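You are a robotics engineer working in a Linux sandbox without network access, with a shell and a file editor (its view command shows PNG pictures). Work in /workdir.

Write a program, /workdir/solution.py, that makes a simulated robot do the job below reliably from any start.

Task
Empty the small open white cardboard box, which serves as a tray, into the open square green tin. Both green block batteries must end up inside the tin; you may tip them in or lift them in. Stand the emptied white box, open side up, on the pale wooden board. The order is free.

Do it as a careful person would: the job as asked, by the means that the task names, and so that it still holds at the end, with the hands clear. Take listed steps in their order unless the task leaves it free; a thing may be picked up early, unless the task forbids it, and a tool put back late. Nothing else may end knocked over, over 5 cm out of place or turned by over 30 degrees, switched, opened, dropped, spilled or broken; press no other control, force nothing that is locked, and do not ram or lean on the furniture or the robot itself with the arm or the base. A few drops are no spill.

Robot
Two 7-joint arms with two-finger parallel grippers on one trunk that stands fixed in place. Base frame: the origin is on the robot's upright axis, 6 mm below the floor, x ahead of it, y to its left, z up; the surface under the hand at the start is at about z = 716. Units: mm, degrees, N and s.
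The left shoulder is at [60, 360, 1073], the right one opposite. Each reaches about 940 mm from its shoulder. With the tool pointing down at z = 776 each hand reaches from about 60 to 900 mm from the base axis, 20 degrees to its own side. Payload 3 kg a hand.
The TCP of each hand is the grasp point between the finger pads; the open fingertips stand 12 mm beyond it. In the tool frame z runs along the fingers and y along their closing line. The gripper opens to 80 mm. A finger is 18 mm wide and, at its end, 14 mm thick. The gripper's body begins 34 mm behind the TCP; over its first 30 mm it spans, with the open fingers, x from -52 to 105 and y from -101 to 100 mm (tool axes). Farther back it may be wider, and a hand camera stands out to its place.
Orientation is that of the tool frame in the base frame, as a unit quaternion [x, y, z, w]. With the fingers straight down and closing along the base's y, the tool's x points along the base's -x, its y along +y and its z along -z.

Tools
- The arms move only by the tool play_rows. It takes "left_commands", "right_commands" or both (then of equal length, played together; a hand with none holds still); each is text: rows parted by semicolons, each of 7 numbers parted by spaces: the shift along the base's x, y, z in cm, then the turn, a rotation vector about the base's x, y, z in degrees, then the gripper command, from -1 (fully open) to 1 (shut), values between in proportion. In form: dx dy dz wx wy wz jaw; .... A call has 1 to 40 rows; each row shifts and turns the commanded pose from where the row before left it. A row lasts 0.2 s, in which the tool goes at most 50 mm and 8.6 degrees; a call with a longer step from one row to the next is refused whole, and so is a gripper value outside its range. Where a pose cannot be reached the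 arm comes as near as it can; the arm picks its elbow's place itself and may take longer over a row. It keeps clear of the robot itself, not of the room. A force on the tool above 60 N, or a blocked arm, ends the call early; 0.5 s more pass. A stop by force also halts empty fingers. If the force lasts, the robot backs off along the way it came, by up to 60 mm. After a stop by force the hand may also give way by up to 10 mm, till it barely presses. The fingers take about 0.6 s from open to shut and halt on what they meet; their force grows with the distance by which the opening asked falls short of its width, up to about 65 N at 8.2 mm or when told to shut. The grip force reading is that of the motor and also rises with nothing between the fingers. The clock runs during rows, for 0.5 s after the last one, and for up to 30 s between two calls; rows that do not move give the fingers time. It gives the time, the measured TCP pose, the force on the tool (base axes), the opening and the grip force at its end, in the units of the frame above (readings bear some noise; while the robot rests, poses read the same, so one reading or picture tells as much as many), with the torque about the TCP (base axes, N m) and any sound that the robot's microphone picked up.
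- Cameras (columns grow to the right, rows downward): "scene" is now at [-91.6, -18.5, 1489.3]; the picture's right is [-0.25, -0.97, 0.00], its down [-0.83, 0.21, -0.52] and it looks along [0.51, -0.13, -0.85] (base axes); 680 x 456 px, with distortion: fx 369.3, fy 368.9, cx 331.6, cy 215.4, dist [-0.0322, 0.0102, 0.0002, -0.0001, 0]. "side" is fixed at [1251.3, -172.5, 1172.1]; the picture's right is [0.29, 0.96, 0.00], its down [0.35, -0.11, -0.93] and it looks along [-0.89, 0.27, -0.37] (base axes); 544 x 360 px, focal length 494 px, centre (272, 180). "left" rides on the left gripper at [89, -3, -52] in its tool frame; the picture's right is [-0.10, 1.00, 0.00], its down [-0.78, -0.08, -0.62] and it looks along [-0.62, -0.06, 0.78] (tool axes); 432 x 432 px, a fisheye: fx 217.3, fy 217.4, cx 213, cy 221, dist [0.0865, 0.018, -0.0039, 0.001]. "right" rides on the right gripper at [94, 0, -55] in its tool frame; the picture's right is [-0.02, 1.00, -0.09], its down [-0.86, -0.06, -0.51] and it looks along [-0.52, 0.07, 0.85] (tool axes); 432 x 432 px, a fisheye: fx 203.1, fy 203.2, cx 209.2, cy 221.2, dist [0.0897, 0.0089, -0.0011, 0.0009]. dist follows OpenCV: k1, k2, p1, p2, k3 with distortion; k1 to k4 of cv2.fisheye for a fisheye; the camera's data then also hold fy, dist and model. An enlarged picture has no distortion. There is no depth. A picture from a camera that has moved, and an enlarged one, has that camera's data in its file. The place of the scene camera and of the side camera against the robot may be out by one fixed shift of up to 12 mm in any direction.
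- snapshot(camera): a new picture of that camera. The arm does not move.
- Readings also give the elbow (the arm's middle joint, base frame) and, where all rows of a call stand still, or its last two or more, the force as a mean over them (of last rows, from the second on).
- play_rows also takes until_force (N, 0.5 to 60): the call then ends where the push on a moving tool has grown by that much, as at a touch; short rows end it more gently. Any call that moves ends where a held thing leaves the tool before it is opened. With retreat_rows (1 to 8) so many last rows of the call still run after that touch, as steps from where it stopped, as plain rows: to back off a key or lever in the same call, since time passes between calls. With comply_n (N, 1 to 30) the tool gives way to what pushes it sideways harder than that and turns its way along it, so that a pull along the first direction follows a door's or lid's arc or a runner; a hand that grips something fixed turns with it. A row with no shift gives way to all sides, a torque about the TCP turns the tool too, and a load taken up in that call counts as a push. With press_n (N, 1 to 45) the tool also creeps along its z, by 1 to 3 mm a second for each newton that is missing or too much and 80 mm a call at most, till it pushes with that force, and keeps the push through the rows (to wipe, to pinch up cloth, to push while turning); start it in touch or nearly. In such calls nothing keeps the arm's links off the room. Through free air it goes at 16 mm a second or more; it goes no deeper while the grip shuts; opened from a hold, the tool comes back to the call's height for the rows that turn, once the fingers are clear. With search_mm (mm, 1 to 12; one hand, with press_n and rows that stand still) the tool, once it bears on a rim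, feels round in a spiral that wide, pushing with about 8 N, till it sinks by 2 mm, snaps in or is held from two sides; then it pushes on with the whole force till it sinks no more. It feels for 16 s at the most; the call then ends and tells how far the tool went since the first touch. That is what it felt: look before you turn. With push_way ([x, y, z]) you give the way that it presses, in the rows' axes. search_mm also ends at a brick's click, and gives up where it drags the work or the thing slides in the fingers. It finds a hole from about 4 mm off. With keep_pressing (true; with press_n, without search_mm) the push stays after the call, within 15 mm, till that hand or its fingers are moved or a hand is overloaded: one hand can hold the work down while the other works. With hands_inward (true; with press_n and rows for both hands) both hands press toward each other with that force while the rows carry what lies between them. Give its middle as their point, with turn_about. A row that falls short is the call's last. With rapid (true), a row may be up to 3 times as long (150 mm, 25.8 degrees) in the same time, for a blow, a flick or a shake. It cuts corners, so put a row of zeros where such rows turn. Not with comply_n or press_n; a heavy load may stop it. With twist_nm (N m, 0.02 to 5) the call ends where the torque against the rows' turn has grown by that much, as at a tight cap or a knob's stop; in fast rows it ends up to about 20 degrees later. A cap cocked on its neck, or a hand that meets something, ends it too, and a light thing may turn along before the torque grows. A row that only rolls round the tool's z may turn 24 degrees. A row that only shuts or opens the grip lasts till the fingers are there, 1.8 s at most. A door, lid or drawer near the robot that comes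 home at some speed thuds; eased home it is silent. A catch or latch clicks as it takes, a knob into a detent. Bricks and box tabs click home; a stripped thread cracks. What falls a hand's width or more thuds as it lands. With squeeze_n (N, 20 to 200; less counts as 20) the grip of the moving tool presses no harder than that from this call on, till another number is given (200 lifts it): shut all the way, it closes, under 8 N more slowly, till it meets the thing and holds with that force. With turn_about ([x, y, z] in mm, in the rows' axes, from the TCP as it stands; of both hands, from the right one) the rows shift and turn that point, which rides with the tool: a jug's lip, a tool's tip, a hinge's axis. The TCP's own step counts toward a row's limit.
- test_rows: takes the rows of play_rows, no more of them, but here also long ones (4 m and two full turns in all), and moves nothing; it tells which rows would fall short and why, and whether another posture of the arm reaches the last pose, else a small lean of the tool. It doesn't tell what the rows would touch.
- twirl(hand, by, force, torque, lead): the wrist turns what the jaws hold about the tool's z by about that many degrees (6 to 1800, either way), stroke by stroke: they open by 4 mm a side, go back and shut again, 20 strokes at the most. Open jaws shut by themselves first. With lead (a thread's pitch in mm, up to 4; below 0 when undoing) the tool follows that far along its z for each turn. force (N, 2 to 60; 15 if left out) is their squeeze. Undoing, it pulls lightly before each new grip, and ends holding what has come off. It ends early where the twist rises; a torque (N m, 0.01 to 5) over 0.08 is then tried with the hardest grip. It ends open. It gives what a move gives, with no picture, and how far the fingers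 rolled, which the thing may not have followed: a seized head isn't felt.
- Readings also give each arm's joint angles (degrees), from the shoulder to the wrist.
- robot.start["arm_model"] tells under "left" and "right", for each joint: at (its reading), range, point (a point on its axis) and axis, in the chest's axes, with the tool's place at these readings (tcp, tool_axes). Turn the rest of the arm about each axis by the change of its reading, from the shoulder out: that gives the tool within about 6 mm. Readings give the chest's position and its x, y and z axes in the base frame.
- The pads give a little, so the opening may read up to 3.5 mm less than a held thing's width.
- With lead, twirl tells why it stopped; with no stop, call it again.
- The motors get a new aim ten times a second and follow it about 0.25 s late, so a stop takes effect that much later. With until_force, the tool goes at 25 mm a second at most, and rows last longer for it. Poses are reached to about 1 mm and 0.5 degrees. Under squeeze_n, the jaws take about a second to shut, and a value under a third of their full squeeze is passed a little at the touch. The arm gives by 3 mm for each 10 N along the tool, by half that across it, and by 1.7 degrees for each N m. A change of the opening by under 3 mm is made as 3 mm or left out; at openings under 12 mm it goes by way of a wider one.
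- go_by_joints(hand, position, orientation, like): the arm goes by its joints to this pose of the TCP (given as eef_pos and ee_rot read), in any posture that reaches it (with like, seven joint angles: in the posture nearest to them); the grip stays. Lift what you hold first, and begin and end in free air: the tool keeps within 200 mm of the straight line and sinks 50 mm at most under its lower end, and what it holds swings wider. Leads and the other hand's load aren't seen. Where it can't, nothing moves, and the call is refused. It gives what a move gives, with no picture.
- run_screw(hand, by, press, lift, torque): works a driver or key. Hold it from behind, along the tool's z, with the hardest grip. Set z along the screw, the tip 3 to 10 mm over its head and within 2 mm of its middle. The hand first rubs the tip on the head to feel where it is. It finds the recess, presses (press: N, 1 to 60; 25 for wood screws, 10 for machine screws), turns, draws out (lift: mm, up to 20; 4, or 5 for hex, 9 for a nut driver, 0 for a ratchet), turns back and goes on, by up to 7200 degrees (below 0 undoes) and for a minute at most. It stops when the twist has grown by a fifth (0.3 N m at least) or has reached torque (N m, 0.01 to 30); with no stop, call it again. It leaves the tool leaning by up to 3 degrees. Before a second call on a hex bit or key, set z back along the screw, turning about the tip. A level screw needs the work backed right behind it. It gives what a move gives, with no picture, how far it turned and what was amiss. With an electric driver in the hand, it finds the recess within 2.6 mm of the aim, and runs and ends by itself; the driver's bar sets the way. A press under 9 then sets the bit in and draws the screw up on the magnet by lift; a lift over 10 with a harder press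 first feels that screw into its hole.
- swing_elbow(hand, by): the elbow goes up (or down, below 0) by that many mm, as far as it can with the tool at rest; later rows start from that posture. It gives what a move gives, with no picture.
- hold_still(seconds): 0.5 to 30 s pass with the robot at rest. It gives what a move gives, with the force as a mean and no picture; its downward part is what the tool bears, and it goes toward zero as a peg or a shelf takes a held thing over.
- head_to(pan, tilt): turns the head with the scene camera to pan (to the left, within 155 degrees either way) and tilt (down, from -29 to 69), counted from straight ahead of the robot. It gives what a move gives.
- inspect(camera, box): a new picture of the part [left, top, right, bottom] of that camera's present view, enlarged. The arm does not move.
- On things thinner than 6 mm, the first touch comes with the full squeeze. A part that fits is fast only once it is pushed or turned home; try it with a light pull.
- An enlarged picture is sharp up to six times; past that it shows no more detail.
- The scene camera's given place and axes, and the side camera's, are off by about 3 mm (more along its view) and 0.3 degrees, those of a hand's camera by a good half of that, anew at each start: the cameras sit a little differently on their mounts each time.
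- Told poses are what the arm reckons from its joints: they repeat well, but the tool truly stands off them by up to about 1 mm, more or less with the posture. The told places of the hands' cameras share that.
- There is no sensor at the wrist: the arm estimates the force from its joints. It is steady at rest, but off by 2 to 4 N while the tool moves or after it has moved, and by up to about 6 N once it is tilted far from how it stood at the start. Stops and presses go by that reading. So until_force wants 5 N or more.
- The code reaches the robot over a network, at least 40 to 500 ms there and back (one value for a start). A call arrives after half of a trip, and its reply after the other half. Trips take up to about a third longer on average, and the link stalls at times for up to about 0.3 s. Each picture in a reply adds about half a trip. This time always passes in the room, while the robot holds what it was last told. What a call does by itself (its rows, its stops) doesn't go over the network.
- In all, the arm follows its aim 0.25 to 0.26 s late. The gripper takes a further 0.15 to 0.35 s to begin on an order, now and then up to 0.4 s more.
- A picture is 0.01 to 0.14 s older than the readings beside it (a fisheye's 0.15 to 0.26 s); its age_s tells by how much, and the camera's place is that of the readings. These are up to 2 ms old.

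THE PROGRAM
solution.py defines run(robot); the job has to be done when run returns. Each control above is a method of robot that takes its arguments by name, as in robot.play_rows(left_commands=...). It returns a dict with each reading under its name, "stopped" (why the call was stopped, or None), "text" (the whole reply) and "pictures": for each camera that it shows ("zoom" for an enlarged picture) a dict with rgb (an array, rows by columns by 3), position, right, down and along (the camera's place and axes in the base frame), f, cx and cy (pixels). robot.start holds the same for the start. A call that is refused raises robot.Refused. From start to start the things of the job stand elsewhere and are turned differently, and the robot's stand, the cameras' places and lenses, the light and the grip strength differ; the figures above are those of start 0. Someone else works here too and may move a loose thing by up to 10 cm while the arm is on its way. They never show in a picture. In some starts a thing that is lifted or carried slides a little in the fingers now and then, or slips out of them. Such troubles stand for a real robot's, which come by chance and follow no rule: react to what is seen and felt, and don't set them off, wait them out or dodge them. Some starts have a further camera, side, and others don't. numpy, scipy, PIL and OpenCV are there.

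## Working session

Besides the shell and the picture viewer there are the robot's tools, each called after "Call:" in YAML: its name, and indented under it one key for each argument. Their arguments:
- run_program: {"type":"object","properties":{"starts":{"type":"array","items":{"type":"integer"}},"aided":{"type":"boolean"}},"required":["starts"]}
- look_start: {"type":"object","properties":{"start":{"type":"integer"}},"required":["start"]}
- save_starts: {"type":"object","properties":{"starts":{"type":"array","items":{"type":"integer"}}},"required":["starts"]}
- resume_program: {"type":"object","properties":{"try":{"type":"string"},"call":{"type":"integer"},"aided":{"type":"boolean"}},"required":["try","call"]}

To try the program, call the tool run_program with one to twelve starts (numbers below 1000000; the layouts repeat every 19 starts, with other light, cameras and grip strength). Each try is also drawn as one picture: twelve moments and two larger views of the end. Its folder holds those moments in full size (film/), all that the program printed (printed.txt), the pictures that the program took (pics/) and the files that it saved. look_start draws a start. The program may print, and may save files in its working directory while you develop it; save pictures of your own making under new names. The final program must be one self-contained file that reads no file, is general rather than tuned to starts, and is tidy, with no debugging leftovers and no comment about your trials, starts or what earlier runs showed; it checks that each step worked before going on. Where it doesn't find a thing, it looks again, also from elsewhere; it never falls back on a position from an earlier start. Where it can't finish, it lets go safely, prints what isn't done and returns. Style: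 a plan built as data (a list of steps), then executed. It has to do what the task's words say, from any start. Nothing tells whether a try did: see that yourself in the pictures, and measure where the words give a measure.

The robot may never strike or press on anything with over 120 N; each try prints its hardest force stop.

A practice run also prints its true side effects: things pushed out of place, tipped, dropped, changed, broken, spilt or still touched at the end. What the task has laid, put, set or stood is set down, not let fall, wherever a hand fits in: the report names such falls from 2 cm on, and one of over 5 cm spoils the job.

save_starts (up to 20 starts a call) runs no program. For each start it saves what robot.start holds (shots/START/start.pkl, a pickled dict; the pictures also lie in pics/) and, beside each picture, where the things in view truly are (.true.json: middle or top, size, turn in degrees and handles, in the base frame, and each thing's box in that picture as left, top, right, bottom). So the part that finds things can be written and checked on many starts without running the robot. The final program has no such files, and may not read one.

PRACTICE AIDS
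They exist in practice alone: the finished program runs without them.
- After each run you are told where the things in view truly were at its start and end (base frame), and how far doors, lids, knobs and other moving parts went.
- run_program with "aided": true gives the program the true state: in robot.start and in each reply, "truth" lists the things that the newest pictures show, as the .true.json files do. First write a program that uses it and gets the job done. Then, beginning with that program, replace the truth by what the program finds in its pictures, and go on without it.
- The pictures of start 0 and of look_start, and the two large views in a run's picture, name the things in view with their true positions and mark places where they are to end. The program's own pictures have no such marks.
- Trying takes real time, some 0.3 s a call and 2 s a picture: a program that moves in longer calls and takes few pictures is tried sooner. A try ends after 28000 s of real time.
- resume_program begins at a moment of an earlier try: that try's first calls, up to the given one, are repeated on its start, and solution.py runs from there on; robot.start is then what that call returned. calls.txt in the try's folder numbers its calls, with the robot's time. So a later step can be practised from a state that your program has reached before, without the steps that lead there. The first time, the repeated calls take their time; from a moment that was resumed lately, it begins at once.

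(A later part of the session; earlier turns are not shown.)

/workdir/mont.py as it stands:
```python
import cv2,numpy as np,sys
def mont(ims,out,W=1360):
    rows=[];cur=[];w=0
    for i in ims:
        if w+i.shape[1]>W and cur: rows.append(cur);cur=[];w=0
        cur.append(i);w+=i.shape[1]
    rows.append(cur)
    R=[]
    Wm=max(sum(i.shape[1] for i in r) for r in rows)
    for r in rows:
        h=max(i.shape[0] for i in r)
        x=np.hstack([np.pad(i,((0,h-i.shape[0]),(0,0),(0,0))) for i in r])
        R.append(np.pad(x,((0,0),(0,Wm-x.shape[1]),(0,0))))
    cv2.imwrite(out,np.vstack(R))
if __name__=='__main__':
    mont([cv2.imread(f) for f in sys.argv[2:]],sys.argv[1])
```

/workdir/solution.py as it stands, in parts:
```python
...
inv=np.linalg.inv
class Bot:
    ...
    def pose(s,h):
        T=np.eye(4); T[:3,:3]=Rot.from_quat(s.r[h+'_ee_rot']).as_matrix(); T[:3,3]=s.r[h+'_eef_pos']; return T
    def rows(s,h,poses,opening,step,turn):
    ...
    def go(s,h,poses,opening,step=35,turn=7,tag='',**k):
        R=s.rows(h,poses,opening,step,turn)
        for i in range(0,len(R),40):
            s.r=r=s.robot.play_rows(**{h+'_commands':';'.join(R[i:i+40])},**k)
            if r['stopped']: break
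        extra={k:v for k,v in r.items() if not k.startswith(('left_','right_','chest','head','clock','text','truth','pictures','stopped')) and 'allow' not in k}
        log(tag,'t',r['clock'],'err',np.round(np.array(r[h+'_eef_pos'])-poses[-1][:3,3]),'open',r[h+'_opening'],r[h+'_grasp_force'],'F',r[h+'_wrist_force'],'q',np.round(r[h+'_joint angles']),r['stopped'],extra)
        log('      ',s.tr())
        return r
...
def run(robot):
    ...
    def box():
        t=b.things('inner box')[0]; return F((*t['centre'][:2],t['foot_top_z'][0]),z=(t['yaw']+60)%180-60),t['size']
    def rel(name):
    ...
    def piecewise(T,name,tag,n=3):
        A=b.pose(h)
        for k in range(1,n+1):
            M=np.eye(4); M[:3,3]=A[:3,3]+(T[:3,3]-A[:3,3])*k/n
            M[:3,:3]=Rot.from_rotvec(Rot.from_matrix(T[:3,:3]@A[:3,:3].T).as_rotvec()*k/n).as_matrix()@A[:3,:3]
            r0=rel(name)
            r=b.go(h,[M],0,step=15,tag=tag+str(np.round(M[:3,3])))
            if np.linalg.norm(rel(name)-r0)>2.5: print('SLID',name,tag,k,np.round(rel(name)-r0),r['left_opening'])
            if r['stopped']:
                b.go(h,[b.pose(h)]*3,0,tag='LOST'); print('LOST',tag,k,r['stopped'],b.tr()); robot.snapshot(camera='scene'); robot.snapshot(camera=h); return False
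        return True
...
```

Call:
run_program:
  starts: [7,21,22,23,24,25,26,27,28,29,30,31]
  aided: true

```text
start 7: the program ran to its end; ended at 77 s after 50 calls; force stops 0; side effects: none; picture: runs/008_start7/film.png
truly, at the start (base frame, mm): block battery middle [756.0, 152.0, 728.0], turned -132.0 degrees; biscuit tin middle [581.0, -45.0, 728.0], turned -136.0 degrees; block battery middle [721.0, 113.0, 728.0], turned -132.0 degrees; inner box middle [739.0, 132.0, 731.0], turned -132.0 degrees; pine board top top [459.0, -186.0, 721.0], turned -37.0 degrees; glass plate middle [714.0, -160.0, 706.0], turned -128.0 degrees; pine board middle [459.0, -186.0, 711.0], turned -37.0 degrees; biscuit tin lid middle [842.0, -294.0, 709.0], turned -165.0 degrees; granite tile middle [710.0, -446.0, 709.0], turned -143.0 degrees; sound meter hold button middle [883.0, -122.0, 727.0], slid to -0.0 (shut 0.0, open 1.0); sound meter power button middle [899.0, -106.0, 727.0], slid to -0.0 (shut 0.0, open 1.0); sound meter middle [910.0, -133.0, 715.0], turned -136.0 degrees; spray bottle trigger middle [891.0, -557.0, 906.0], turned to -0.0 degrees (shut 0.0, open 20.0)
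truly, at the end (base frame, mm): block battery middle [560.0, -66.0, 729.0], turned -132.0 degrees; biscuit tin middle [576.0, -52.0, 728.0], turned -135.0 degrees; block battery middle [621.0, 11.0, 714.0], turned 125.0 degrees; inner box middle [460.0, -185.0, 750.0], turned -160.0 degrees; pine board top top [459.0, -186.0, 721.0], turned -37.0 degrees; pine board middle [459.0, -186.0, 711.0], turned -37.0 degrees; glass plate middle [714.0, -160.0, 706.0], turned -128.0 degrees; granite tile middle [710.0, -446.0, 709.0], turned -143.0 degrees; biscuit tin lid middle [842.0, -294.0, 709.0], turned -165.0 degrees
truly, parts that move: sound meter hold button slides from 0 (shut) to 1 (open) mm: -0 at the start, -0 to -0 on the way, -0 at the end; sound meter power button slides from 0 (shut) to 1 (open) mm: -0 at the start, -0 to -0 on the way, -0 at the end; spray bottle trigger turns from 0 (shut) to 20 (open) degrees: -0 at the start, -0 to -0 on the way, -0 at the end; black speaker card slot slides from 0 (shut) to 0 (open) mm: 0 at the start, 0 to 0 on the way, 0 at the end
SLID block battery lift 1 [ 4.  0. 13.] 14.8
SLID block battery carry 2 [55.  7. 67.] 0.0
LOST carry 2 stopped in row 5 (left hand): the held thing left the tool; the commanded pose is now the measured one r box [740, 132, 731] y-132 t0 | ttery [757, 151, 728] y-132 t0 | ttery [621, 11, 714] y125 t90 | t tin [575, -51, 728] y-135 t0 | board [459, -186, 711] y-37 t0
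MOVED hover biscuit tin [581.0, -45.0, 728.0] [575.0, -51.0, 728.0]
SLID inner box lift 1 [ 9. -1. 31.] 0.0
LOST lift 1 stopped in row 3 (left hand): the held thing left the tool; the commanded pose is now the measured one r box [740, 131, 731] y-132 t0 | ttery [560, -66, 729] y-132 t0 | ttery [621, 11, 714] y125 t90 | t tin [576, -52, 728] y-135 t0 | board [459, -186, 711] y-37 t0

start 21: the program ran to its end; ended at 83 s after 54 calls; force stops 0; side effects: none; picture: runs/008_start21/film.png
truly, at the start (base frame, mm): block battery middle [807.0, 170.0, 733.0], turned -130.0 degrees; biscuit tin middle [554.0, -6.0, 732.0], turned -31.0 degrees; block battery middle [773.0, 129.0, 733.0], turned -130.0 degrees; inner box middle [790.0, 149.0, 736.0], turned -130.0 degrees; pine board top top [537.0, -200.0, 725.0], turned -35.0 degrees; pine board middle [537.0, -200.0, 716.0], turned -35.0 degrees; glass plate middle [771.0, -134.0, 711.0], turned -140.0 degrees; granite tile middle [776.0, -427.0, 714.0], turned -118.0 degrees; biscuit tin lid middle [912.0, -271.0, 713.0], turned -71.0 degrees
truly, at the end (base frame, mm): block battery middle [541.0, -23.0, 733.0], turned -130.0 degrees; biscuit tin middle [554.0, -7.0, 732.0], turned -31.0 degrees; block battery middle [569.0, 11.0, 733.0], turned -130.0 degrees; inner box middle [538.0, -201.0, 755.0], turned -160.0 degrees; pine board top top [537.0, -200.0, 725.0], turned -35.0 degrees; pine board middle [537.0, -200.0, 716.0], turned -35.0 degrees; glass plate middle [771.0, -134.0, 711.0], turned -140.0 degrees; granite tile middle [776.0, -427.0, 714.0], turned -118.0 degrees; biscuit tin lid middle [912.0, -271.0, 713.0], turned -71.0 degrees; sound meter power button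 middle [909.0, -29.0, 732.0], slid to -0.0 (shut 0.0, open 1.0); sound meter hold button middle [919.0, -48.0, 732.0], slid to -0.0 (shut 0.0, open 1.0); sound meter middle [938.0, -25.0, 719.0], turned -62.0 degrees
truly, parts that move: sound meter power button slides from 0 (shut) to 1 (open) mm: -0 at the start, -0 to -0 on the way, -0 at the end; sound meter hold button slides from 0 (shut) to 1 (open) mm: -0 at the start, -0 to -0 on the way, -0 at the end
SLID block battery carry 2 [34. -1. 79.] 0.0
LOST carry 2 stopped in row 6 (left hand): the held thing left the tool; the commanded pose is now the measured one r box [790, 149, 736] y-130 t0 | ttery [807, 169, 733] y-130 t0 | ttery [634, 46, 729] y-130 t0 | t tin [554, -6, 732] y-31 t0 | board [537, -200, 716] y-35 t0

start 22: the program ran to its end; ended at 72 s after 42 calls; force stops 0; side effects: none; picture: runs/008_start22/film.png
truly, at the start (base frame, mm): block battery middle [806.0, 243.0, 830.0], turned -131.0 degrees; biscuit tin middle [652.0, 122.0, 830.0], turned 45.0 degrees; block battery middle [767.0, 199.0, 830.0], turned -131.0 degrees; inner box middle [787.0, 221.0, 834.0], turned -131.0 degrees; pine board top top [481.0, -160.0, 822.0], turned -42.0 degrees; pine board middle [481.0, -160.0, 811.0], turned -42.0 degrees
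truly, at the end (base frame, mm): block battery middle [637.0, 105.0, 831.0], turned -131.0 degrees; biscuit tin middle [652.0, 122.0, 830.0], turned 45.0 degrees; block battery middle [666.0, 139.0, 831.0], turned -131.0 degrees; inner box middle [481.0, -160.0, 855.0], turned -160.0 degrees; pine board top top [481.0, -160.0, 822.0], turned -42.0 degrees; pine board middle [481.0, -160.0, 811.0], turned -42.0 degrees; glass plate middle [734.0, -128.0, 805.0], turned -165.0 degrees; granite tile middle [755.0, -369.0, 809.0], turned -109.0 degrees

start 23: the program ran to its end; ended at 68 s after 42 calls; force stops 0; side effects: none; picture: runs/008_start23/film.png
truly, at the start (base frame, mm): block battery middle [793.0, 61.0, 756.0], turned -141.0 degrees; biscuit tin middle [583.0, -26.0, 753.0], turned 0.0 degrees; block battery middle [751.0, 28.0, 756.0], turned -141.0 degrees; inner box middle [772.0, 44.0, 759.0], turned -141.0 degrees; pine board top top [449.0, -238.0, 748.0], turned -35.0 degrees; glass plate middle [654.0, -239.0, 733.0], turned -109.0 degrees; pine board middle [449.0, -238.0, 739.0], turned -35.0 degrees; biscuit tin lid middle [795.0, -396.0, 736.0], turned -150.0 degrees
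truly, at the end (base frame, mm): block battery middle [565.0, -40.0, 756.0], turned -141.0 degrees; biscuit tin middle [583.0, -26.0, 753.0], turned 0.0 degrees; block battery middle [599.0, -13.0, 756.0], turned -141.0 degrees; inner box middle [448.0, -239.0, 779.0], turned -160.0 degrees; pine board top top [449.0, -238.0, 748.0], turned -35.0 degrees; pine board middle [449.0, -238.0, 739.0], turned -35.0 degrees; glass plate middle [654.0, -239.0, 733.0], turned -109.0 degrees; granite tile middle [616.0, -515.0, 737.0], turned -166.0 degrees; biscuit tin lid middle [795.0, -396.0, 736.0], turned -150.0 degrees; spray bottle trigger middle [764.0, -653.0, 941.0], turned to -0.0 degrees (shut 0.0, open 20.0)
truly, parts that move: spray bottle trigger turns from 0 (shut) to 20 (open) degrees: -0 at the start, -0 to -0 on the way, -0 at the end

start 24: the program ran to its end; ended at 83 s after 50 calls; force stops 0; side effects: none; picture: runs/008_start24/film.png
truly, at the start (base frame, mm): block battery middle [835.0, 217.0, 842.0], turned -129.0 degrees; biscuit tin middle [551.0, 9.0, 840.0], turned 131.0 degrees; block battery middle [797.0, 170.0, 842.0], turned -129.0 degrees; inner box middle [816.0, 193.0, 845.0], turned -129.0 degrees; pine board top top [515.0, -198.0, 833.0], turned -24.0 degrees; pine board middle [515.0, -198.0, 822.0], turned -24.0 degrees; glass plate middle [835.0, -135.0, 816.0], turned -119.0 degrees
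truly, at the end (base frame, mm): block battery middle [538.0, -11.0, 842.0], turned -129.0 degrees; biscuit tin middle [553.0, 7.0, 840.0], turned 131.0 degrees; block battery middle [565.0, 26.0, 842.0], turned -128.0 degrees; inner box middle [516.0, -198.0, 867.0], turned -160.0 degrees; pine board top top [515.0, -198.0, 833.0], turned -24.0 degrees; pine board middle [515.0, -198.0, 822.0], turned -24.0 degrees; glass plate middle [835.0, -135.0, 816.0], turned -119.0 degrees
truly, parts that move: sound meter hold button slides from 0 (shut) to 2 (open) mm: -0 at the start, -0 to -0 on the way, -0 at the end; sound meter power button slides from 0 (shut) to 2 (open) mm: -0 at the start, -0 to -0 on the way, -0 at the end; black speaker card slot slides from 0 (shut) to 0 (open) mm: 0 at the start, 0 to 0 on the way, 0 at the end
SLID block battery lift 1 [13.  1. 23.] 0.0
LOST lift 1 stopped in row 2 (left hand): the held thing left the tool; the commanded pose is now the measured one r box [816, 193, 845] y-129 t0 | ttery [835, 217, 842] y-129 t0 | ttery [794, 166, 842] y-128 t0 | t tin [551, 9, 840] y131 t0 | board [515, -198, 822] y-24 t0
SLID block battery carry 1 [2. 0. 2.] 18.2

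start 25: the program ran to its end; ended at 71 s after 42 calls; force stops 0; side effects: none; picture: runs/008_start25/film.png
truly, at the start (base frame, mm): block battery middle [849.0, 133.0, 769.0], turned -134.0 degrees; biscuit tin middle [729.0, -55.0, 769.0], turned -139.0 degrees; block battery middle [811.0, 94.0, 769.0], turned -134.0 degrees; inner box middle [830.0, 113.0, 773.0], turned -134.0 degrees; pine board top top [541.0, -227.0, 761.0], turned -54.0 degrees; pine board middle [541.0, -227.0, 752.0], turned -54.0 degrees; glass plate middle [805.0, -201.0, 746.0], turned -138.0 degrees
truly, at the end (base frame, mm): block battery middle [715.0, -72.0, 770.0], turned -134.0 degrees; biscuit tin middle [731.0, -56.0, 769.0], turned -139.0 degrees; block battery middle [745.0, -40.0, 770.0], turned -134.0 degrees; inner box middle [542.0, -226.0, 792.0], turned -160.0 degrees; pine board top top [541.0, -227.0, 761.0], turned -54.0 degrees; pine board middle [541.0, -227.0, 752.0], turned -54.0 degrees; glass plate middle [805.0, -201.0, 746.0], turned -138.0 degrees; biscuit tin lid middle [921.0, -334.0, 749.0], turned -119.0 degrees
SLID block battery lift 1 [1. 0. 4.] 16.0
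SLID block battery lift 3 [ 1. -0.  3.] 16.3

start 26: the program ran to its end; ended at 71 s after 42 calls; force stops 0; side effects: none; picture: runs/008_start26/film.png
truly, at the start (base frame, mm): block battery middle [756.0, 152.0, 728.0], turned -132.0 degrees; biscuit tin middle [581.0, -45.0, 728.0], turned -136.0 degrees; block battery middle [721.0, 113.0, 728.0], turned -132.0 degrees; inner box middle [739.0, 132.0, 731.0], turned -132.0 degrees; pine board top top [459.0, -186.0, 721.0], turned -37.0 degrees; pine board middle [459.0, -186.0, 711.0], turned -37.0 degrees; glass plate middle [714.0, -160.0, 706.0], turned -128.0 degrees; granite tile middle [710.0, -446.0, 709.0], turned -143.0 degrees; biscuit tin lid middle [842.0, -294.0, 709.0], turned -165.0 degrees
truly, at the end (base frame, mm): block battery middle [566.0, -61.0, 729.0], turned -133.0 degrees; biscuit tin middle [581.0, -45.0, 728.0], turned -136.0 degrees; block battery middle [596.0, -29.0, 729.0], turned -132.0 degrees; inner box middle [460.0, -185.0, 750.0], turned -160.0 degrees; pine board top top [459.0, -186.0, 721.0], turned -37.0 degrees; pine board middle [459.0, -186.0, 711.0], turned -37.0 degrees; glass plate middle [714.0, -160.0, 706.0], turned -128.0 degrees; granite tile middle [710.0, -446.0, 709.0], turned -143.0 degrees; biscuit tin lid middle [842.0, -294.0, 709.0], turned -165.0 degrees

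start 27: the program ran to its end; ended at 77 s after 50 calls; force stops 0; side effects: none; picture: runs/008_start27/film.png
truly, at the start (base frame, mm): block battery middle [753.0, 156.0, 733.0], turned -135.0 degrees; biscuit tin middle [588.0, 7.0, 731.0], turned -95.0 degrees; block battery middle [716.0, 119.0, 733.0], turned -135.0 degrees; inner box middle [734.0, 137.0, 736.0], turned -135.0 degrees; pine board top top [435.0, -191.0, 725.0], turned -45.0 degrees; glass plate middle [655.0, -171.0, 710.0], turned -168.0 degrees; sound meter hold button middle [804.0, -61.0, 732.0], slid to -0.0 (shut 0.0, open 1.0); sound meter power button middle [826.0, -58.0, 732.0], slid to -0.0 (shut 0.0, open 1.0); sound meter middle [818.0, -87.0, 719.0], turned -172.0 degrees; biscuit tin lid middle [812.0, -301.0, 713.0], turned -128.0 degrees; pine board middle [435.0, -191.0, 715.0], turned -45.0 degrees; spray bottle trigger middle [796.0, -517.0, 915.0], turned to -0.0 degrees (shut 0.0, open 20.0); granite tile middle [651.0, -447.0, 713.0], turned -159.0 degrees
truly, at the end (base frame, mm): block battery middle [573.0, -12.0, 733.0], turned -134.0 degrees; biscuit tin middle [590.0, 5.0, 731.0], turned -95.0 degrees; block battery middle [604.0, 21.0, 733.0], turned -136.0 degrees; inner box middle [436.0, -190.0, 754.0], turned -160.0 degrees; pine board top top [435.0, -191.0, 725.0], turned -45.0 degrees; pine board middle [435.0, -191.0, 715.0], turned -45.0 degrees; glass plate middle [655.0, -171.0, 710.0], turned -168.0 degrees; granite tile middle [651.0, -447.0, 713.0], turned -159.0 degrees; spray bottle trigger middle [796.0, -517.0, 915.0], turned to -0.0 degrees (shut 0.0, open 20.0); sound meter hold button middle [804.0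, -61.0, 732.0], slid to -0.0 (shut 0.0, open 1.0); sound meter middle [818.0, -87.0, 719.0], turned -172.0 degrees; sound meter power button middle [826.0, -58.0, 732.0], slid to -0.0 (shut 0.0, open 1.0); biscuit tin lid middle [812.0, -301.0, 713.0], turned -128.0 degrees
truly, parts that move: sound meter hold button slides from 0 (shut) to 1 (open) mm: -0 at the start, -0 to -0 on the way, -0 at the end; sound meter power button slides from 0 (shut) to 1 (open) mm: -0 at the start, -0 to -0 on the way, -0 at the end; spray bottle trigger turns from 0 (shut) to 20 (open) degrees: -0 at the start, -0 to -0 on the way, -0 at the end
SLID block battery lift 1 [11. -1. 24.] 0.0
LOST lift 1 stopped in row 2 (left hand): the held thing left the tool; the commanded pose is now the measured one r box [734, 137, 736] y-134 t0 | ttery [753, 156, 733] y-134 t0 | ttery [715, 115, 733] y-136 t0 | t tin [588, 7, 731] y-95 t0 | board [435, -191, 715] y-45 t0

start 28: the program ran to its end; ended at 92 s after 50 calls; force stops 0; side effects: none; picture: runs/008_start28/film.png
truly, at the start (base frame, mm): block battery middle [852.0, 80.0, 839.0], turned -140.0 degrees; biscuit tin middle [542.0, -62.0, 835.0], turned -144.0 degrees; block battery middle [806.0, 41.0, 839.0], turned -140.0 degrees; inner box middle [829.0, 61.0, 843.0], turned -140.0 degrees; pine board top top [467.0, -285.0, 830.0], turned -68.0 degrees; pine board middle [467.0, -285.0, 820.0], turned -68.0 degrees; glass plate middle [699.0, -287.0, 813.0], turned -161.0 degrees
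truly, at the end (base frame, mm): block battery middle [525.0, -76.0, 839.0], turned -140.0 degrees; biscuit tin middle [543.0, -63.0, 835.0], turned -144.0 degrees; block battery middle [560.0, -47.0, 839.0], turned -140.0 degrees; inner box middle [772.0, 62.0, 843.0], turned -141.0 degrees; pine board top top [467.0, -285.0, 830.0], turned -68.0 degrees; pine board middle [467.0, -285.0, 820.0], turned -68.0 degrees; glass plate middle [699.0, -287.0, 813.0], turned -161.0 degrees; sound meter middle [989.0, -207.0, 823.0], turned -95.0 degrees; black speaker card slot middle [1095.0, -100.0, 850.0], slid to 0.0 (shut 0.0, open 0.0); black speaker middle [1111.0, -108.0, 837.0], turned -125.0 degrees; audio lead speaker plug middle [1133.0, -77.0, 849.0], turned 145.0 degrees; music player middle [1181.0, 126.0, 817.0], turned -50.0 degrees
truly, parts that move: black speaker card slot slides from 0 (shut) to 0 (open) mm: 0 at the start, 0 to 0 on the way, 0 at the end
SLID block battery carry 3 [ 1. -1.  3.] 18.0
SLID inner box lift 1 [ 8.  0. 31.] 0.0
LOST lift 1 stopped in row 3 (left hand): the held thing left the tool; the commanded pose is now the measured one r box [828, 62, 843] y-140 t0 | ttery [525, -76, 839] y-140 t0 | ttery [560, -47, 839] y-140 t0 | t tin [543, -63, 835] y-144 t0 | board [467, -285, 820] y-68 t0
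SLID inner box lift 2 [15. -0. 60.] 0.0
LOST lift 2 stopped in row 3 (left hand): the held thing left the tool; the commanded pose is now the measured one r box [828, 63, 843] y-140 t0 | ttery [525, -76, 839] y-140 t0 | ttery [560, -47, 839] y-140 t0 | t tin [543, -63, 835] y-144 t0 | board [467, -285, 820] y-68 t0

start 29: the program ran to its end; ended at 69 s after 42 calls; force stops 0; side effects: none; picture: runs/008_start29/film.png
truly, at the start (base frame, mm): block battery middle [798.0, 152.0, 830.0], turned -134.0 degrees; biscuit tin middle [565.0, 10.0, 830.0], turned 63.0 degrees; block battery middle [757.0, 110.0, 830.0], turned -134.0 degrees; inner box middle [778.0, 131.0, 834.0], turned -134.0 degrees; pine board top top [457.0, -223.0, 822.0], turned -60.0 degrees; glass plate middle [682.0, -189.0, 805.0], turned -154.0 degrees; pine board middle [457.0, -223.0, 811.0], turned -60.0 degrees; sound meter hold button middle [844.0, -119.0, 829.0], slid to -0.0 (shut 0.0, open 1.0); sound meter power button middle [847.0, -94.0, 829.0], slid to -0.0 (shut 0.0, open 1.0); sound meter middle [876.0, -110.0, 815.0], turned -98.0 degrees
truly, at the end (base frame, mm): block battery middle [550.0, -6.0, 831.0], turned -134.0 degrees; biscuit tin middle [565.0, 10.0, 830.0], turned 63.0 degrees; block battery middle [581.0, 26.0, 831.0], turned -134.0 degrees; inner box middle [456.0, -223.0, 855.0], turned -160.0 degrees; pine board top top [457.0, -223.0, 822.0], turned -60.0 degrees; pine board middle [457.0, -223.0, 811.0], turned -60.0 degrees; glass plate middle [682.0, -189.0, 805.0], turned -154.0 degrees; granite tile middle [726.0, -512.0, 809.0], turned -124.0 degrees; sound meter hold button middle [844.0, -119.0, 829.0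], slid to -0.0 (shut 0.0, open 1.0); sound meter power button middle [847.0, -94.0, 829.0], slid to -0.0 (shut 0.0, open 1.0); sound meter middle [876.0, -110.0, 815.0], turned -98.0 degrees
truly, parts that move: sound meter hold button slides from 0 (shut) to 1 (open) mm: -0 at the start, -0 to -0 on the way, -0 at the end; sound meter power button slides from 0 (shut) to 1 (open) mm: -0 at the start, -0 to -0 on the way, -0 at the end

start 30: the program ran to its end; ended at 65 s after 42 calls; force stops 0; side effects: none; picture: runs/008_start30/film.png
truly, at the start (base frame, mm): block battery middle [792.0, 65.0, 732.0], turned -140.0 degrees; biscuit tin middle [693.0, -82.0, 730.0], turned -52.0 degrees; block battery middle [752.0, 31.0, 732.0], turned -140.0 degrees; inner box middle [772.0, 48.0, 735.0], turned -140.0 degrees; pine board top top [469.0, -241.0, 724.0], turned -45.0 degrees; pine board middle [469.0, -241.0, 715.0], turned -45.0 degrees; glass plate middle [693.0, -266.0, 710.0], turned -148.0 degrees; granite tile middle [648.0, -519.0, 713.0], turned 163.0 degrees; biscuit tin lid middle [810.0, -383.0, 712.0], turned -147.0 degrees; sound meter middle [871.0, -220.0, 718.0], turned -110.0 degrees
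truly, at the end (base frame, mm): block battery middle [677.0, -95.0, 732.0], turned -140.0 degrees; biscuit tin middle [695.0, -83.0, 730.0], turned -52.0 degrees; block battery middle [710.0, -68.0, 732.0], turned -140.0 degrees; inner box middle [470.0, -240.0, 754.0], turned -160.0 degrees; pine board top top [469.0, -241.0, 724.0], turned -45.0 degrees; pine board middle [469.0, -241.0, 715.0], turned -45.0 degrees; glass plate middle [693.0, -266.0, 710.0], turned -148.0 degrees; granite tile middle [648.0, -519.0, 713.0], turned 163.0 degrees; biscuit tin lid middle [810.0, -383.0, 712.0], turned -147.0 degrees; sound meter middle [871.0, -220.0, 718.0], turned -110.0 degrees

start 31: the program ran to its end; ended at 71 s after 42 calls; force stops 0; side effects: none; picture: runs/008_start31/film.png
truly, at the start (base frame, mm): block battery middle [827.0, 249.0, 825.0], turned -129.0 degrees; biscuit tin middle [636.0, -7.0, 821.0], turned -37.0 degrees; block battery middle [790.0, 203.0, 825.0], turned -129.0 degrees; inner box middle [809.0, 226.0, 829.0], turned -129.0 degrees; pine board top top [527.0, -173.0, 816.0], turned -46.0 degrees; glass plate middle [778.0, -137.0, 800.0], turned -153.0 degrees; pine board middle [527.0, -173.0, 806.0], turned -46.0 degrees; sound meter power button middle [878.0, -9.0, 824.0], slid to -0.0 (shut 0.0, open 1.0); sound meter hold button middle [893.0, -30.0, 824.0], slid to -0.0 (shut 0.0, open 1.0); sound meter middle [910.0, -1.0, 810.0], turned -54.0 degrees
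truly, at the end (base frame, mm): block battery middle [621.0, -26.0, 825.0], turned -129.0 degrees; biscuit tin middle [637.0, -9.0, 821.0], turned -37.0 degrees; block battery middle [649.0, 8.0, 825.0], turned -129.0 degrees; inner box middle [527.0, -173.0, 850.0], turned -160.0 degrees; pine board top top [527.0, -173.0, 817.0], turned -46.0 degrees; pine board middle [527.0, -173.0, 806.0], turned -46.0 degrees; glass plate middle [778.0, -137.0, 800.0], turned -153.0 degrees; sound meter power button middle [878.0, -9.0, 824.0], slid to -0.0 (shut 0.0, open 1.0); sound meter hold button middle [893.0, -30.0, 824.0], slid to -0.0 (shut 0.0, open 1.0); sound meter middle [910.0, -1.0, 810.0], turned -54.0 degrees
truly, parts that move: sound meter power button slides from 0 (shut) to 1 (open) mm: -0 at the start, -0 to -0 on the way, -0 at the end; sound meter hold button slides from 0 (shut) to 1 (open) mm: -0 at the start, -0 to -0 on the way, -0 at the end
```

```bash
cd /workdir; short(){ sed -e 's/ | board.*//' -e 's/ttery//g' -e 's/None {}//' -e 's/; the commanded.*//' -e 's/  */ /g' $1 | paste - - ; }; tail -n +2 runs/008_start28/log.txt > /tmp/l; short /tmp/l | sed -n '14,16p;39,50p' | cut -d'|' -f1; tail -n +2 runs/008_start21/log.txt > /tmp/l; short /tmp/l | sed -n '7,14p' | sed -e 's/ q \[[^]]*\]//'; for s in 22 23 25; do tail -n +2 runs/008_start$s/log.txt > /tmp/l; short /tmp/l | grep -E "^(lower|set|open)" | head -3 | sed -e 's/ q \[[^]]*\]//'; done
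```

```text
up t 28.5 err [ 0. -0. 0.] open 32.2 0.0 F [-0.9, -1.0, 0.6] q [ 41. 25. 2. 106. -28. 50. 101.] 	 r box [829, 61, 843] y-140 t0 
hover t 31.5 err [-0. -0. 1.] open 28.1 0.1 F [0.6, -1.0, -0.4] q [ 23. 71. -1. 31. -18. 69. 68.] 	 r box [829, 61, 843] y-140 t0 
down t 34.6 err [-1. 1. -1.] open 28.1 0.1 F [0.1, -0.5, 0.8] q [ 25. 77. -6. 28. -13. 66. 68.] 	 r box [829, 61, 843] y-140 t0 
lift[801. 94. 898.] t 79.5 err [-0. -0. 0.] open 3.2 41.0 F [-1.6, -0.8, 0.3] q [ 33. 53. -17. 68. -0. 54. 64.] 	 r box [827, 62, 874] y-140 t0 
lift[801. 94. 929.] t 81.1 err [ 0. 1. -0.] open 0.0 31.9 F [-2.6, -0.6, 1.9] q [ 33. 50. -17. 67. -0. 57. 63.] stopped in row 3 (left hand): the held thing left the tool	 r box [828, 63, 843] y-140 t0 
LOST t 82.6 err [0. 0. 0.] open 0.0 31.5 F [-2.5, -0.6, 2.1] q [ 33. 50. -17. 67. -0. 57. 63.] 	 r box [828, 63, 843] y-140 t0 
lost t 85.1 err [-0. 0. -1.] open 20.0 0.0 F [-0.3, -1.0, 2.7] q [ 33. 48. -17. 65. -0. 62. 62.] 	 r box [828, 63, 843] y-140 t0 
hover t 86.5 err [0. 0. 1.] open 20.0 0.1 F [-1.7, -2.2, 0.9] q [ 33. 51. -17. 67. -0. 56. 63.] 	 r box [784, 63, 843] y-141 t0 
hover t 87.7 err [-0. -0. -0.] open 20.0 0.0 F [0.0, -1.1, 2.6] q [ 37. 42. -18. 84. -2. 48. 65.] 	 r box [772, 62, 843] y-141 t0 
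down t 90.6 err [ 0. -0. -0.] open 20.0 0.0 F [-0.8, -0.8, -0.3] q [ 36. 47. -17. 84. -2. 44. 66.] 	 r box [772, 62, 843] y-141 t0 
back t 91.9 err [0. 0. 1.] open 20.0 0.0 F [1.9, -0.6, -0.1] q [ 36. 42. -17. 83. -2. 49. 64.] 	 r box [772, 62, 843] y-141 t0 
lift[773. 129. 832.] t 12.7 err [-0. -1. 0.] open 15.7 39.8 F [0.8, -0.3, 0.1] 	 r box [790, 149, 736] y-130 t0 | [807, 169, 733] y-130 t0 | [773, 129, 816] y-130 t0 | t tin [554, -6, 732] y-31 t0
carry[705. 89. 832.] t 14.5 err [0. 1. 0.] open 15.7 39.8 F [-1.2, 0.9, 0.5] 	 r box [790, 149, 736] y-130 t0 | [807, 169, 733] y-130 t0 | [705, 90, 816] y-130 t0 | t tin [554, -6, 732] y-31 t0
carry[636. 50. 832.] t 16.5 err [0. 0. 1.] open 0.0 31.0 F [-1.4, -0.2, 0.5] stopped in row 6 (left hand): the held thing left the tool	 r box [790, 149, 736] y-130 t0 | [807, 169, 733] y-130 t0 | [634, 46, 731] y-130 t0 | t tin [554, -6, 732] y-31 t0
LOST t 17.7 err [0. 0. 0.] open 0.0 31.0 F [-1.4, -0.3, 0.5] 	 r box [790, 149, 736] y-130 t0 | [807, 169, 733] y-130 t0 | [634, 46, 729] y-130 t0 | t tin [554, -6, 732] y-31 t0
lost t 19.4 err [-0. -0. 0.] open 20.0 0.1 F [-1.5, 0.6, 1.2] 	 r box [790, 149, 736] y-130 t0 | [807, 169, 733] y-130 t0 | [634, 46, 729] y-130 t0 | t tin [554, -6, 732] y-31 t0
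hover t 20.6 err [ 0. 0. -1.] open 28.0 0.1 F [-1.3, 0.6, 1.0] 	 r box [790, 149, 736] y-130 t0 | [807, 169, 733] y-130 t0 | [634, 46, 729] y-130 t0 | t tin [554, -6, 732] y-31 t0
down t 23.1 err [-0. 0. 1.] open 28.0 0.2 F [-0.3, 0.1, 1.1] 	 r box [790, 149, 736] y-130 t0 | [807, 169, 733] y-130 t0 | [634, 46, 729] y-130 t0 | t tin [554, -6, 732] y-31 t0
shut t 24.5 err [0. 0. 0.] open 15.7 39.7 F [0.0, 0.0, 1.3] 	 r box [790, 149, 736] y-130 t0 | [807, 169, 733] y-130 t0 | [634, 46, 729] y-130 t1 | t tin [554, -6, 732] y-31 t0
lower t 19.8 err [ 0. 0. -0.] open 17.4 61.6 F [-1.5, -0.3, 0.5] 	 r box [787, 221, 834] y-131 t0 | [806, 243, 830] y-131 t0 | [667, 139, 842] y-131 t0 | t tin [652, 122, 830] y45 t0
set t 21.5 err [ 1. -1. 8.] open 17.4 61.7 F [-1.0, 0.2, 2.7] stopped in row 4 (left hand): the force on the tool changed by as much as was asked	 r box [787, 221, 834] y-131 t0 | [806, 243, 830] y-131 t0 | [667, 138, 831] y-131 t1 | t tin [652, 122, 830] y45 t0
open t 22.9 err [-1. 1. 0.] open 32.4 0.0 F [0.1, 0.0, 2.4] 	 r box [787, 221, 834] y-131 t0 | [806, 243, 830] y-131 t0 | [666, 139, 831] y-131 t0 | t tin [652, 122, 830] y45 t0
lower t 18.2 err [-0. -0. 1.] open 15.8 60.9 F [-1.0, 1.0, -0.2] 	 r box [772, 44, 759] y-141 t0 | [793, 61, 756] y-141 t0 | [599, -13, 769] y-141 t0 | t tin [583, -26, 753] y0 t0
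set t 20.0 err [ 0. -0. 8.] open 15.8 61.0 F [-2.6, 1.8, 0.7] stopped in row 5 (left hand): the force on the tool changed by as much as was asked	 r box [772, 44, 759] y-141 t0 | [793, 61, 756] y-141 t0 | [600, -13, 756] y-141 t0 | t tin [583, -26, 753] y0 t0
open t 21.4 err [-0. 0. -0.] open 31.7 0.1 F [-1.6, 1.2, 0.3] 	 r box [772, 44, 759] y-141 t0 | [793, 61, 756] y-141 t0 | [599, -13, 756] y-141 t0 | t tin [583, -26, 753] y0 t0
lower t 19.5 err [ 1. -0. -0.] open 16.0 40.4 F [0.5, 0.5, 0.0] 	 r box [830, 113, 773] y-134 t0 | [848, 133, 769] y-134 t0 | [744, -39, 778] y-134 t0 | t tin [729, -55, 769] y-139 t0
set t 21.1 err [ 1. -1. 11.] open 16.0 39.6 F [1.2, 0.4, 1.3] stopped in row 4 (left hand): the force on the tool changed by as much as was asked	 r box [830, 113, 773] y-134 t0 | [848, 133, 769] y-134 t0 | [744, -40, 770] y-134 t0 | t tin [730, -56, 769] y-139 t0
open t 22.3 err [-1. -0. -0.] open 32.0 0.1 F [1.2, 0.4, 1.3] 	 r box [830, 113, 773] y-134 t0 | [848, 133, 769] y-134 t0 | [744, -40, 770] y-134 t0 | t tin [730, -56, 769] y-139 t0
```

```bash
cd /workdir
mkdir -p parts; cat > parts/a_head.py <<'E'
"""Empty the white box into the green tin and stand the box on the wooden board."""
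import itertools
from dataclasses import dataclass, field, replace

import cv2
import numpy as np
from scipy.optimize import least_squares, minimize
from scipy.spatial.transform import Rotation

E
cat > parts/b_geom.py <<'E'

# ---------------------------------------------------------------- frames (mm, degrees)

UP = np.array([0.0, 0.0, 1.0])
FINGERS_DOWN = np.diag([-1.0, 1.0, -1.0, 1.0])
inverse = np.linalg.inv
norm = np.linalg.norm


def frame(origin=(0, 0, 0), roll=0.0, pitch=0.0, yaw=0.0):
    pose = np.eye(4)
    pose[:3, :3] = Rotation.from_euler("xyz", [roll, pitch, yaw], degrees=True).as_matrix()
    pose[:3, 3] = origin
    return pose


def raised(pose, by):
    return frame(UP * by) @ pose


def at_height(pose, z):
    return raised(pose, z - pose[2, 3])


def apply(pose, points):
    return np.asarray(points, float) @ pose[:3, :3].T + pose[:3, 3]


def heading(vector):
    return np.degrees(np.arctan2(vector[1], vector[0]))


def direction(angle):
    return np.array([np.cos(np.radians(angle)), np.sin(np.radians(angle)), 0.0])


def wrap(angle, period=360.0):
    return (angle + period / 2) % period - period / 2


def turn_between(start, end):
    return Rotation.from_matrix(end[:3, :3] @ start[:3, :3].T).as_rotvec(degrees=True)


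def level_grid(centre, half, step):
    """Points of a level square around centre; rows run along y, columns along x."""
    ticks = np.arange(-half, half + step / 2, step)
    x, y = np.meshgrid(ticks, ticks)
    return np.dstack([x, y, np.zeros_like(x)]) + centre

E
cat > parts/e_arm.py <<'E'

# ---------------------------------------------------------------- arms

WIDE_OPEN = 80.0
WRIST_BEHIND_TCP = 207.0
WRIST_OFFSET = 88.0
ARM_LENGTH = 719.0
LOOK_LEAN = 18.0        # at this lean the free part of the hand camera's view is centred below it
TOUCH_N = 10.0          # clear of the drift of the force estimate


class Trouble(Exception):
    """A step did not work; the scene has to be looked at again."""


class Arm:
    def __init__(self, rig, name):
        self.rig, self.name = rig, name
        self.side = 1.0 if name == "left" else -1.0
        start = rig.robot.start
        self.shoulder = np.add(start["chest position"], start["arm_model"][name]["point"][0])
        self.jaws = WIDE_OPEN

    def reading(self, what):
        return self.rig.readings[f"{self.name}_{what}"]

    @property
    def opening(self):
        return self.reading("opening")

    @property
    def pose(self):
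        pose = frame(self.reading("eef_pos"))
        pose[:3, :3] = Rotation.from_quat(self.reading("ee_rot")).as_matrix()
        return pose

    def attitude(self, pose):
        """The tool's yaw, unwound to suit the last joint, and its lean as a rotation vector."""
        lean, _ = Rotation.align_vectors([pose[:3, 2]], [-UP])
        yaw = heading(lean.inv().apply(-pose[:3, 0]))
        middle = self.middle_yaw(pose[:3, 3])
        return middle + wrap(yaw - middle), lean.as_rotvec(degrees=True)

    def middle_yaw(self, point):
        """The tool's yaw over this point with the last joint in the middle of its range."""
        return heading(point - self.shoulder) - 45 * self.side

    def spare_reach(self, pose):
        axis = pose[:3, 2]
        span = pose[:3, 3] - WRIST_BEHIND_TCP * axis - self.shoulder
        along = span @ axis
        return ARM_LENGTH - np.hypot(along, norm(span - along * axis) - WRIST_OFFSET)

    def spare_twist(self, pose):
        return 155 - abs(wrap(heading(pose[:3, 1]) - 90 - self.middle_yaw(pose[:3, 3])))

    def between(self, start, end, step, turn):
        """Poses that lead from start to end, at most step mm and about turn degrees apart."""
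        (yaw0, lean0), (yaw1, lean1) = self.attitude(start), self.attitude(end)
        shift = end[:3, 3] - start[:3, 3]
        angle = abs(yaw1 - yaw0) + norm(lean1 - lean0)
        count = max(1, int(np.ceil(max(norm(shift) / step, angle / turn))))
        for share in np.arange(1, count + 1) / count:
            pose = frame(start[:3, 3] + share * shift)
            pose[:3, :3] = Rotation.from_rotvec(lean0 + share * (lean1 - lean0), degrees=True).as_matrix()
            yield pose @ frame(yaw=yaw0 + share * (yaw1 - yaw0)) @ FINGERS_DOWN

    def rows(self, waypoints, step, turn):
        poses = [self.pose]
        for waypoint in waypoints:
            poses += list(self.between(poses[-1], waypoint, step, turn))
        jaw = 1 - 2 * self.jaws / WIDE_OPEN
        return [" ".join(f"{value:.4f}" for value in (*(b[:3, 3] - a[:3, 3]) / 10, *turn_between(a, b), jaw))
                for a, b in zip(poses, poses[1:])]

    def can_follow(self, waypoints):
        try:
            reply = self.rig.robot.test_rows(**{f"{self.name}_commands": ";".join(self.rows(waypoints, 200, 40))})
        except self.rig.robot.Refused:
            return False
        return "every row is in reach" in reply["text"]

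    def play(self, waypoints, jaws=None, step=40.0, turn=8.0, **options):
        """Go through the waypoints; returns why the arm stopped early, or None."""
        if jaws is not None:
            self.jaws = min(jaws, WIDE_OPEN)
        rows = self.rows(waypoints, step, turn)
        for first in range(0, len(rows), 40):
            commands = {f"{self.name}_commands": ";".join(rows[first:first + 40])}
            stopped = self.rig.call("play_rows", **commands, **options)["stopped"]
            if stopped:
                return stopped
        return None

    def move(self, *waypoints, **options):
        stopped = self.play(waypoints, **options)
        if stopped:
            raise Trouble(stopped)
        goal = waypoints[-1]
        if norm(self.pose[:3, 3] - goal[:3, 3]) > 6 or norm(turn_between(self.pose, goal)) > 4:
            raise Trouble(f"the {self.name} hand fell short of its pose")

    def set_jaws(self, opening):
        self.play([self.pose] * 2, jaws=opening)

    def viewing_pose(self, eye):
        """The tool pose that puts the hand camera at eye, looking down, with little turning."""
        outward = heading(eye - self.shoulder)
        present = self.attitude(self.pose)[0]
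        poses = [frame(eye, yaw=yaw) @ frame(pitch=LOOK_LEAN) @ FINGERS_DOWN @ frame(-self.camera_place)
                 for yaw in sorted(outward - self.side * np.arange(100, 181, 10), key=lambda yaw: abs(yaw - present))]
        return max(poses, key=lambda pose: min(self.spare_reach(pose), 25))

    @property
    def camera_place(self):
        start = self.rig.robot.start
        offset = start["pictures"][self.name]["position"] - start[f"{self.name}_eef_pos"]
        return Rotation.from_quat(start[f"{self.name}_ee_rot"]).inv().apply(offset)

E
cat > exp/collect.py <<'E'
import pickle
class Rig:
    def __init__(s,robot): s.robot=robot; s.readings=dict(robot.start)
    def call(s,name,**k):
        r=getattr(s.robot,name)(**k); s.readings.update(r); return r
def pix(c,P):
    v=(np.array(P)-c['position'])@np.array([c['right'],c['down'],c['along']]).T
    r=np.hypot(v[:,0],v[:,1]); th=np.arctan2(r,v[:,2])
    if c['model']=='fisheye': d=th*(1+sum(k*th**(2*i+2) for i,k in enumerate(c['dist'])))
    else: d=np.tan(th)
    return np.c_[c['cx']+c['f']*d*v[:,0]/r,c['cy']+c['f']*d*v[:,1]/r]
def run(robot):
    rig=Rig(robot); L=Arm(rig,'left'); R=Arm(rig,'right'); D=[]
    rng=np.random.default_rng(int(robot.start['pictures']['left']['rgb'].sum()))
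    def things(n):
        t=rig.readings['truth']; t=t['things'] if isinstance(t,dict) else t
        return [x for x in t if x['name']==n]
    def keep(tag,cam,r):
        D.append(dict(tag=tag,cam=cam,pic=list(r['pictures'].values())[0],truth=r['truth'],tools={a.name:(a.pose,a.opening) for a in(L,R)}))
    def snap(tag,cam): keep(tag,cam,rig.call('snapshot',camera=cam))
    def zoom(tag,cam,c,rad):
        p=dict(robot.start['pictures'][cam])
        if cam!='scene':
            a=L if cam=='left' else R
            T0=frame(robot.start[cam+'_eef_pos']); T0[:3,:3]=Rotation.from_quat(robot.start[cam+'_ee_rot']).as_matrix()
            M=a.pose@inverse(T0); p['position']=apply(M,p['position'])
            for k in('right','down','along'): p[k]=M[:3,:3]@p[k]
        uv=pix(p,[np.array(c)+rad*direction(a) for a in range(0,360,30)])
        h,w=p['rgb'].shape[:2]
        lo=np.clip(uv.min(0),0,[w-20,h-20]);hi=np.clip(uv.max(0),lo+20,[w,h])
        keep(tag,cam,rig.call('inspect',camera=cam,box=[int(v) for v in(*lo,*hi)]))
    def eye(e,arm=L):
        s=arm.play([arm.viewing_pose(np.array(e,float))],jaws=80)
        err=norm(apply(arm.pose,arm.camera_place)-e)
        if s or err>4: print('eye',e,s,err)
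    def close(tag,c,rad,hgt=200,offs=((0,0),(-45,55),(-20,-70))):
        for o in offs:
            eye(np.add(c,[*o,hgt])); zoom(tag,'left',c,rad)
    try:
        z=(L.pose[2,3]+R.pose[2,3])/2
        R.play([frame((430,-450,z+30),yaw=25)@FINGERS_DOWN])
        def survey(tag):
            for e in((520,150),(740,150),(740,-130),(520,-130)):
                eye([*e,z+70]); snap(tag,'left')
        survey('survey')
        top=lambda t:np.array([*t['centre'][:2],t['foot_top_z'][1]])
        box=things('inner box')[0]; tin=things('biscuit tin')[0]; board=things('pine board')[0]
        close('board',top(board),130,240,((0,40),(70,0)))
        close('tin',top(tin),125,220,((0,0),(-45,55)))
        close('box',top(box),100)
        for k in range(2):
            t=min([t for t in things('block battery') if t['tilt']<5 and norm(np.subtract(t['centre'],box['centre'])[:2])<45] or [None],key=lambda t:t['centre'][0] if t else 0)
            if t is None: break
            A=frame(top(t)-[0,0,5],yaw=t['yaw']%180-180)@frame(pitch=25)@FINGERS_DOWN
            L.play([raised(A,45)],jaws=27); zoom('hover','left',top(box),100)
            s=L.play([A],step=10,until_force=10)
            if s: print('down',s,L.pose[:3,3]-A[:3,3])
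            L.set_jaws(0)
            if not L.play([raised(A,80)],step=20):
                mode=rng.choice(['box','table','table','tin']) if k else rng.choice(['table','tin','tin'])
                b,c=top(box),top(tin)
                if mode=='box': q=b+[*rng.uniform(-25,25,2),0]
                elif mode=='tin': q=c+[*rng.uniform(-35,35,2),0]
                else: q=c+direction(heading(b-c)+rng.uniform(-70,20))*rng.uniform(85,125)
                P=A.copy(); P[:3,3]=[*q[:2],A[2,3]+80]
                if rng.random()<.6: P=frame(P[:3,3])@frame(roll=rng.uniform(-20,20),pitch=rng.uniform(-20,20))@frame(-P[:3,3])@P
                L.play([P],step=25)
                if mode=='tin':
                    for cam in('left','right','scene'): zoom('carry',cam,c,150)
            L.set_jaws(50); L.play([raised(L.pose,60)])
        survey('mess')
        for k,t in enumerate(things('block battery')):
            if t['centre'][2]>600: close('bat%d'%k,np.add(t['centre'],[*rng.uniform(-10,10,2),0]),70,210)
        close('tin2',top(things('biscuit tin')[0]),125,220,((0,0),(-45,55)))
        box=things('inner box')[0]
        close('box2',top(box),100)
        l,w,h=box['size']
        G=frame((0,-w/2+1,-12),pitch=20)@FINGERS_DOWN
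        A=frame(top(box),yaw=box['yaw']%180-180)@G
        P=frame(top(board)+[0,0,h],yaw=(board['yaw']+90)%180-180)@G
        L.play([raised(A,45)],jaws=20); L.play([A],step=10,until_force=10); L.set_jaws(0)
        if not L.play([raised(A,75),raised(P,55)],step=25):
            for cam in('left','right','scene'): zoom('carrybox',cam,top(board),150)
            o=frame((*rng.uniform(-45,45,2),0)) if rng.random()<.6 else frame()
            L.play([o@raised(P,55),o@raised(P,8)],step=15)
        L.set_jaws(30); L.play([raised(L.pose,80)])
        c=np.add(things('inner box')[0]['centre'],[0,0,30])
        close('end',c,140,230)
    finally:
        pickle.dump(D,open('data.pkl','wb'))
E
cat parts/a_head.py parts/b_geom.py parts/e_arm.py exp/collect.py > solution.py
```

```text
(no output)
```

Call:
run_program:
  starts: [2,4]
  aided: true

```text
start 2: the program ran to its end; ended at 93 s after 85 calls; force stops 0; side effects: none; picture: runs/009_start2/film.png
truly, at the start (base frame, mm): block battery middle [807.0, 170.0, 733.0], turned -130.0 degrees; biscuit tin middle [554.0, -6.0, 732.0], turned -31.0 degrees; block battery middle [773.0, 129.0, 733.0], turned -130.0 degrees; inner box middle [790.0, 149.0, 736.0], turned -130.0 degrees; pine board top top [537.0, -200.0, 725.0], turned -35.0 degrees; pine board middle [537.0, -200.0, 716.0], turned -35.0 degrees; glass plate middle [771.0, -134.0, 711.0], turned -140.0 degrees; biscuit tin lid middle [912.0, -271.0, 713.0], turned -71.0 degrees; granite tile middle [776.0, -427.0, 714.0], turned -118.0 degrees; sound meter middle [938.0, -25.0, 719.0], turned -62.0 degrees
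truly, at the end (base frame, mm): block battery middle [658.0, -64.0, 729.0], turned -130.0 degrees; biscuit tin middle [558.0, -1.0, 732.0], turned -30.0 degrees; block battery middle [710.0, 117.0, 715.0], turned -133.0 degrees; inner box middle [569.0, -155.0, 770.0], turned -125.0 degrees; pine board top top [537.0, -200.0, 725.0], turned -35.0 degrees; pine board middle [537.0, -200.0, 716.0], turned -35.0 degrees; speaker carton middle [495.0, -809.0, 942.0], turned -125.0 degrees; glass plate middle [771.0, -134.0, 711.0], turned -140.0 degrees; granite tile middle [776.0, -427.0, 714.0], turned -118.0 degrees
truly, parts that move: sound meter power button slides from 0 (shut) to 1 (open) mm: -0 at the start, -0 to -0 on the way, -0 at the end; sound meter hold button slides from 0 (shut) to 1 (open) mm: -0 at the start, -0 to -0 on the way, -0 at the end

start 4: the program ran to its end; ended at 99 s after 88 calls; force stops 0; side effects: none; picture: runs/009_start4/film.png
truly, at the start (base frame, mm): block battery middle [793.0, 61.0, 756.0], turned -141.0 degrees; biscuit tin middle [583.0, -26.0, 753.0], turned 0.0 degrees; block battery middle [751.0, 28.0, 756.0], turned -141.0 degrees; inner box middle [772.0, 44.0, 759.0], turned -141.0 degrees; pine board top top [449.0, -238.0, 748.0], turned -35.0 degrees; glass plate middle [654.0, -239.0, 733.0], turned -109.0 degrees; pine board middle [449.0, -238.0, 739.0], turned -35.0 degrees; biscuit tin lid middle [795.0, -396.0, 736.0], turned -150.0 degrees; sound meter hold button middle [880.0, -189.0, 755.0], slid to -0.0 (shut 0.0, open 1.0); sound meter power button middle [885.0, -167.0, 755.0], slid to -0.0 (shut 0.0, open 1.0); sound meter middle [910.0, -184.0, 742.0], turned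 -103.0 degrees; granite tile middle [616.0, -515.0, 737.0], turned -166.0 degrees
truly, at the end (base frame, mm): block battery middle [712.0, -59.0, 742.0], turned 57.0 degrees; biscuit tin middle [576.0, -50.0, 753.0], turned 11.0 degrees; block battery middle [557.0, -56.0, 746.0], turned 15.0 degrees; inner box middle [449.0, -237.0, 779.0], turned -125.0 degrees; pine board top top [449.0, -238.0, 748.0], turned -35.0 degrees; pine board middle [449.0, -238.0, 739.0], turned -35.0 degrees; granite tile middle [616.0, -515.0, 737.0], turned -166.0 degrees; glass plate middle [654.0, -239.0, 733.0], turned -109.0 degrees; spray bottle trigger middle [764.0, -653.0, 941.0], turned to -0.0 degrees (shut 0.0, open 20.0); speaker carton middle [282.0, -854.0, 970.0], turned -136.0 degrees
truly, parts that move: sound meter hold button slides from 0 (shut) to 1 (open) mm: -0 at the start, -0 to -0 on the way, -0 at the end; sound meter power button slides from 0 (shut) to 1 (open) mm: -0 at the start, -0 to -0 on the way, -0 at the end; spray bottle trigger turns from 0 (shut) to 20 (open) degrees: -0 at the start, -0 to -0 on the way, -0 at the end; music player minus button slides from 0 (shut) to 1 (open) mm: -0 at the start, -0 to -0 on the way, -0 at the end
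down stopped in row 5 (left hand): the force on the tool changed by as much as was asked; the commanded pose now lies on the row's line, as far along as the tool got [ 0.9 -0.3  4.6]
eye [ 449. -237. 1039.] None 16.79549359071416
eye [ 429. -307. 1039.] None 41.7034308784598
```

```bash
cd /workdir; python3 -c "
import pickle,cv2
from mont import mont
D=pickle.load(open('runs/009_start2/data.pkl','rb'))
ims=[]
for d in D:
    i=d['pic']['rgb'][:,:,::-1]; i=cv2.resize(i,(226,226),interpolation=3); cv2.putText(i,d['tag'],(3,14),0,.5,(0,0,255),1); ims.append(i)
mont(ims,'pics/a.png')
"
```

```text
(no output)
```

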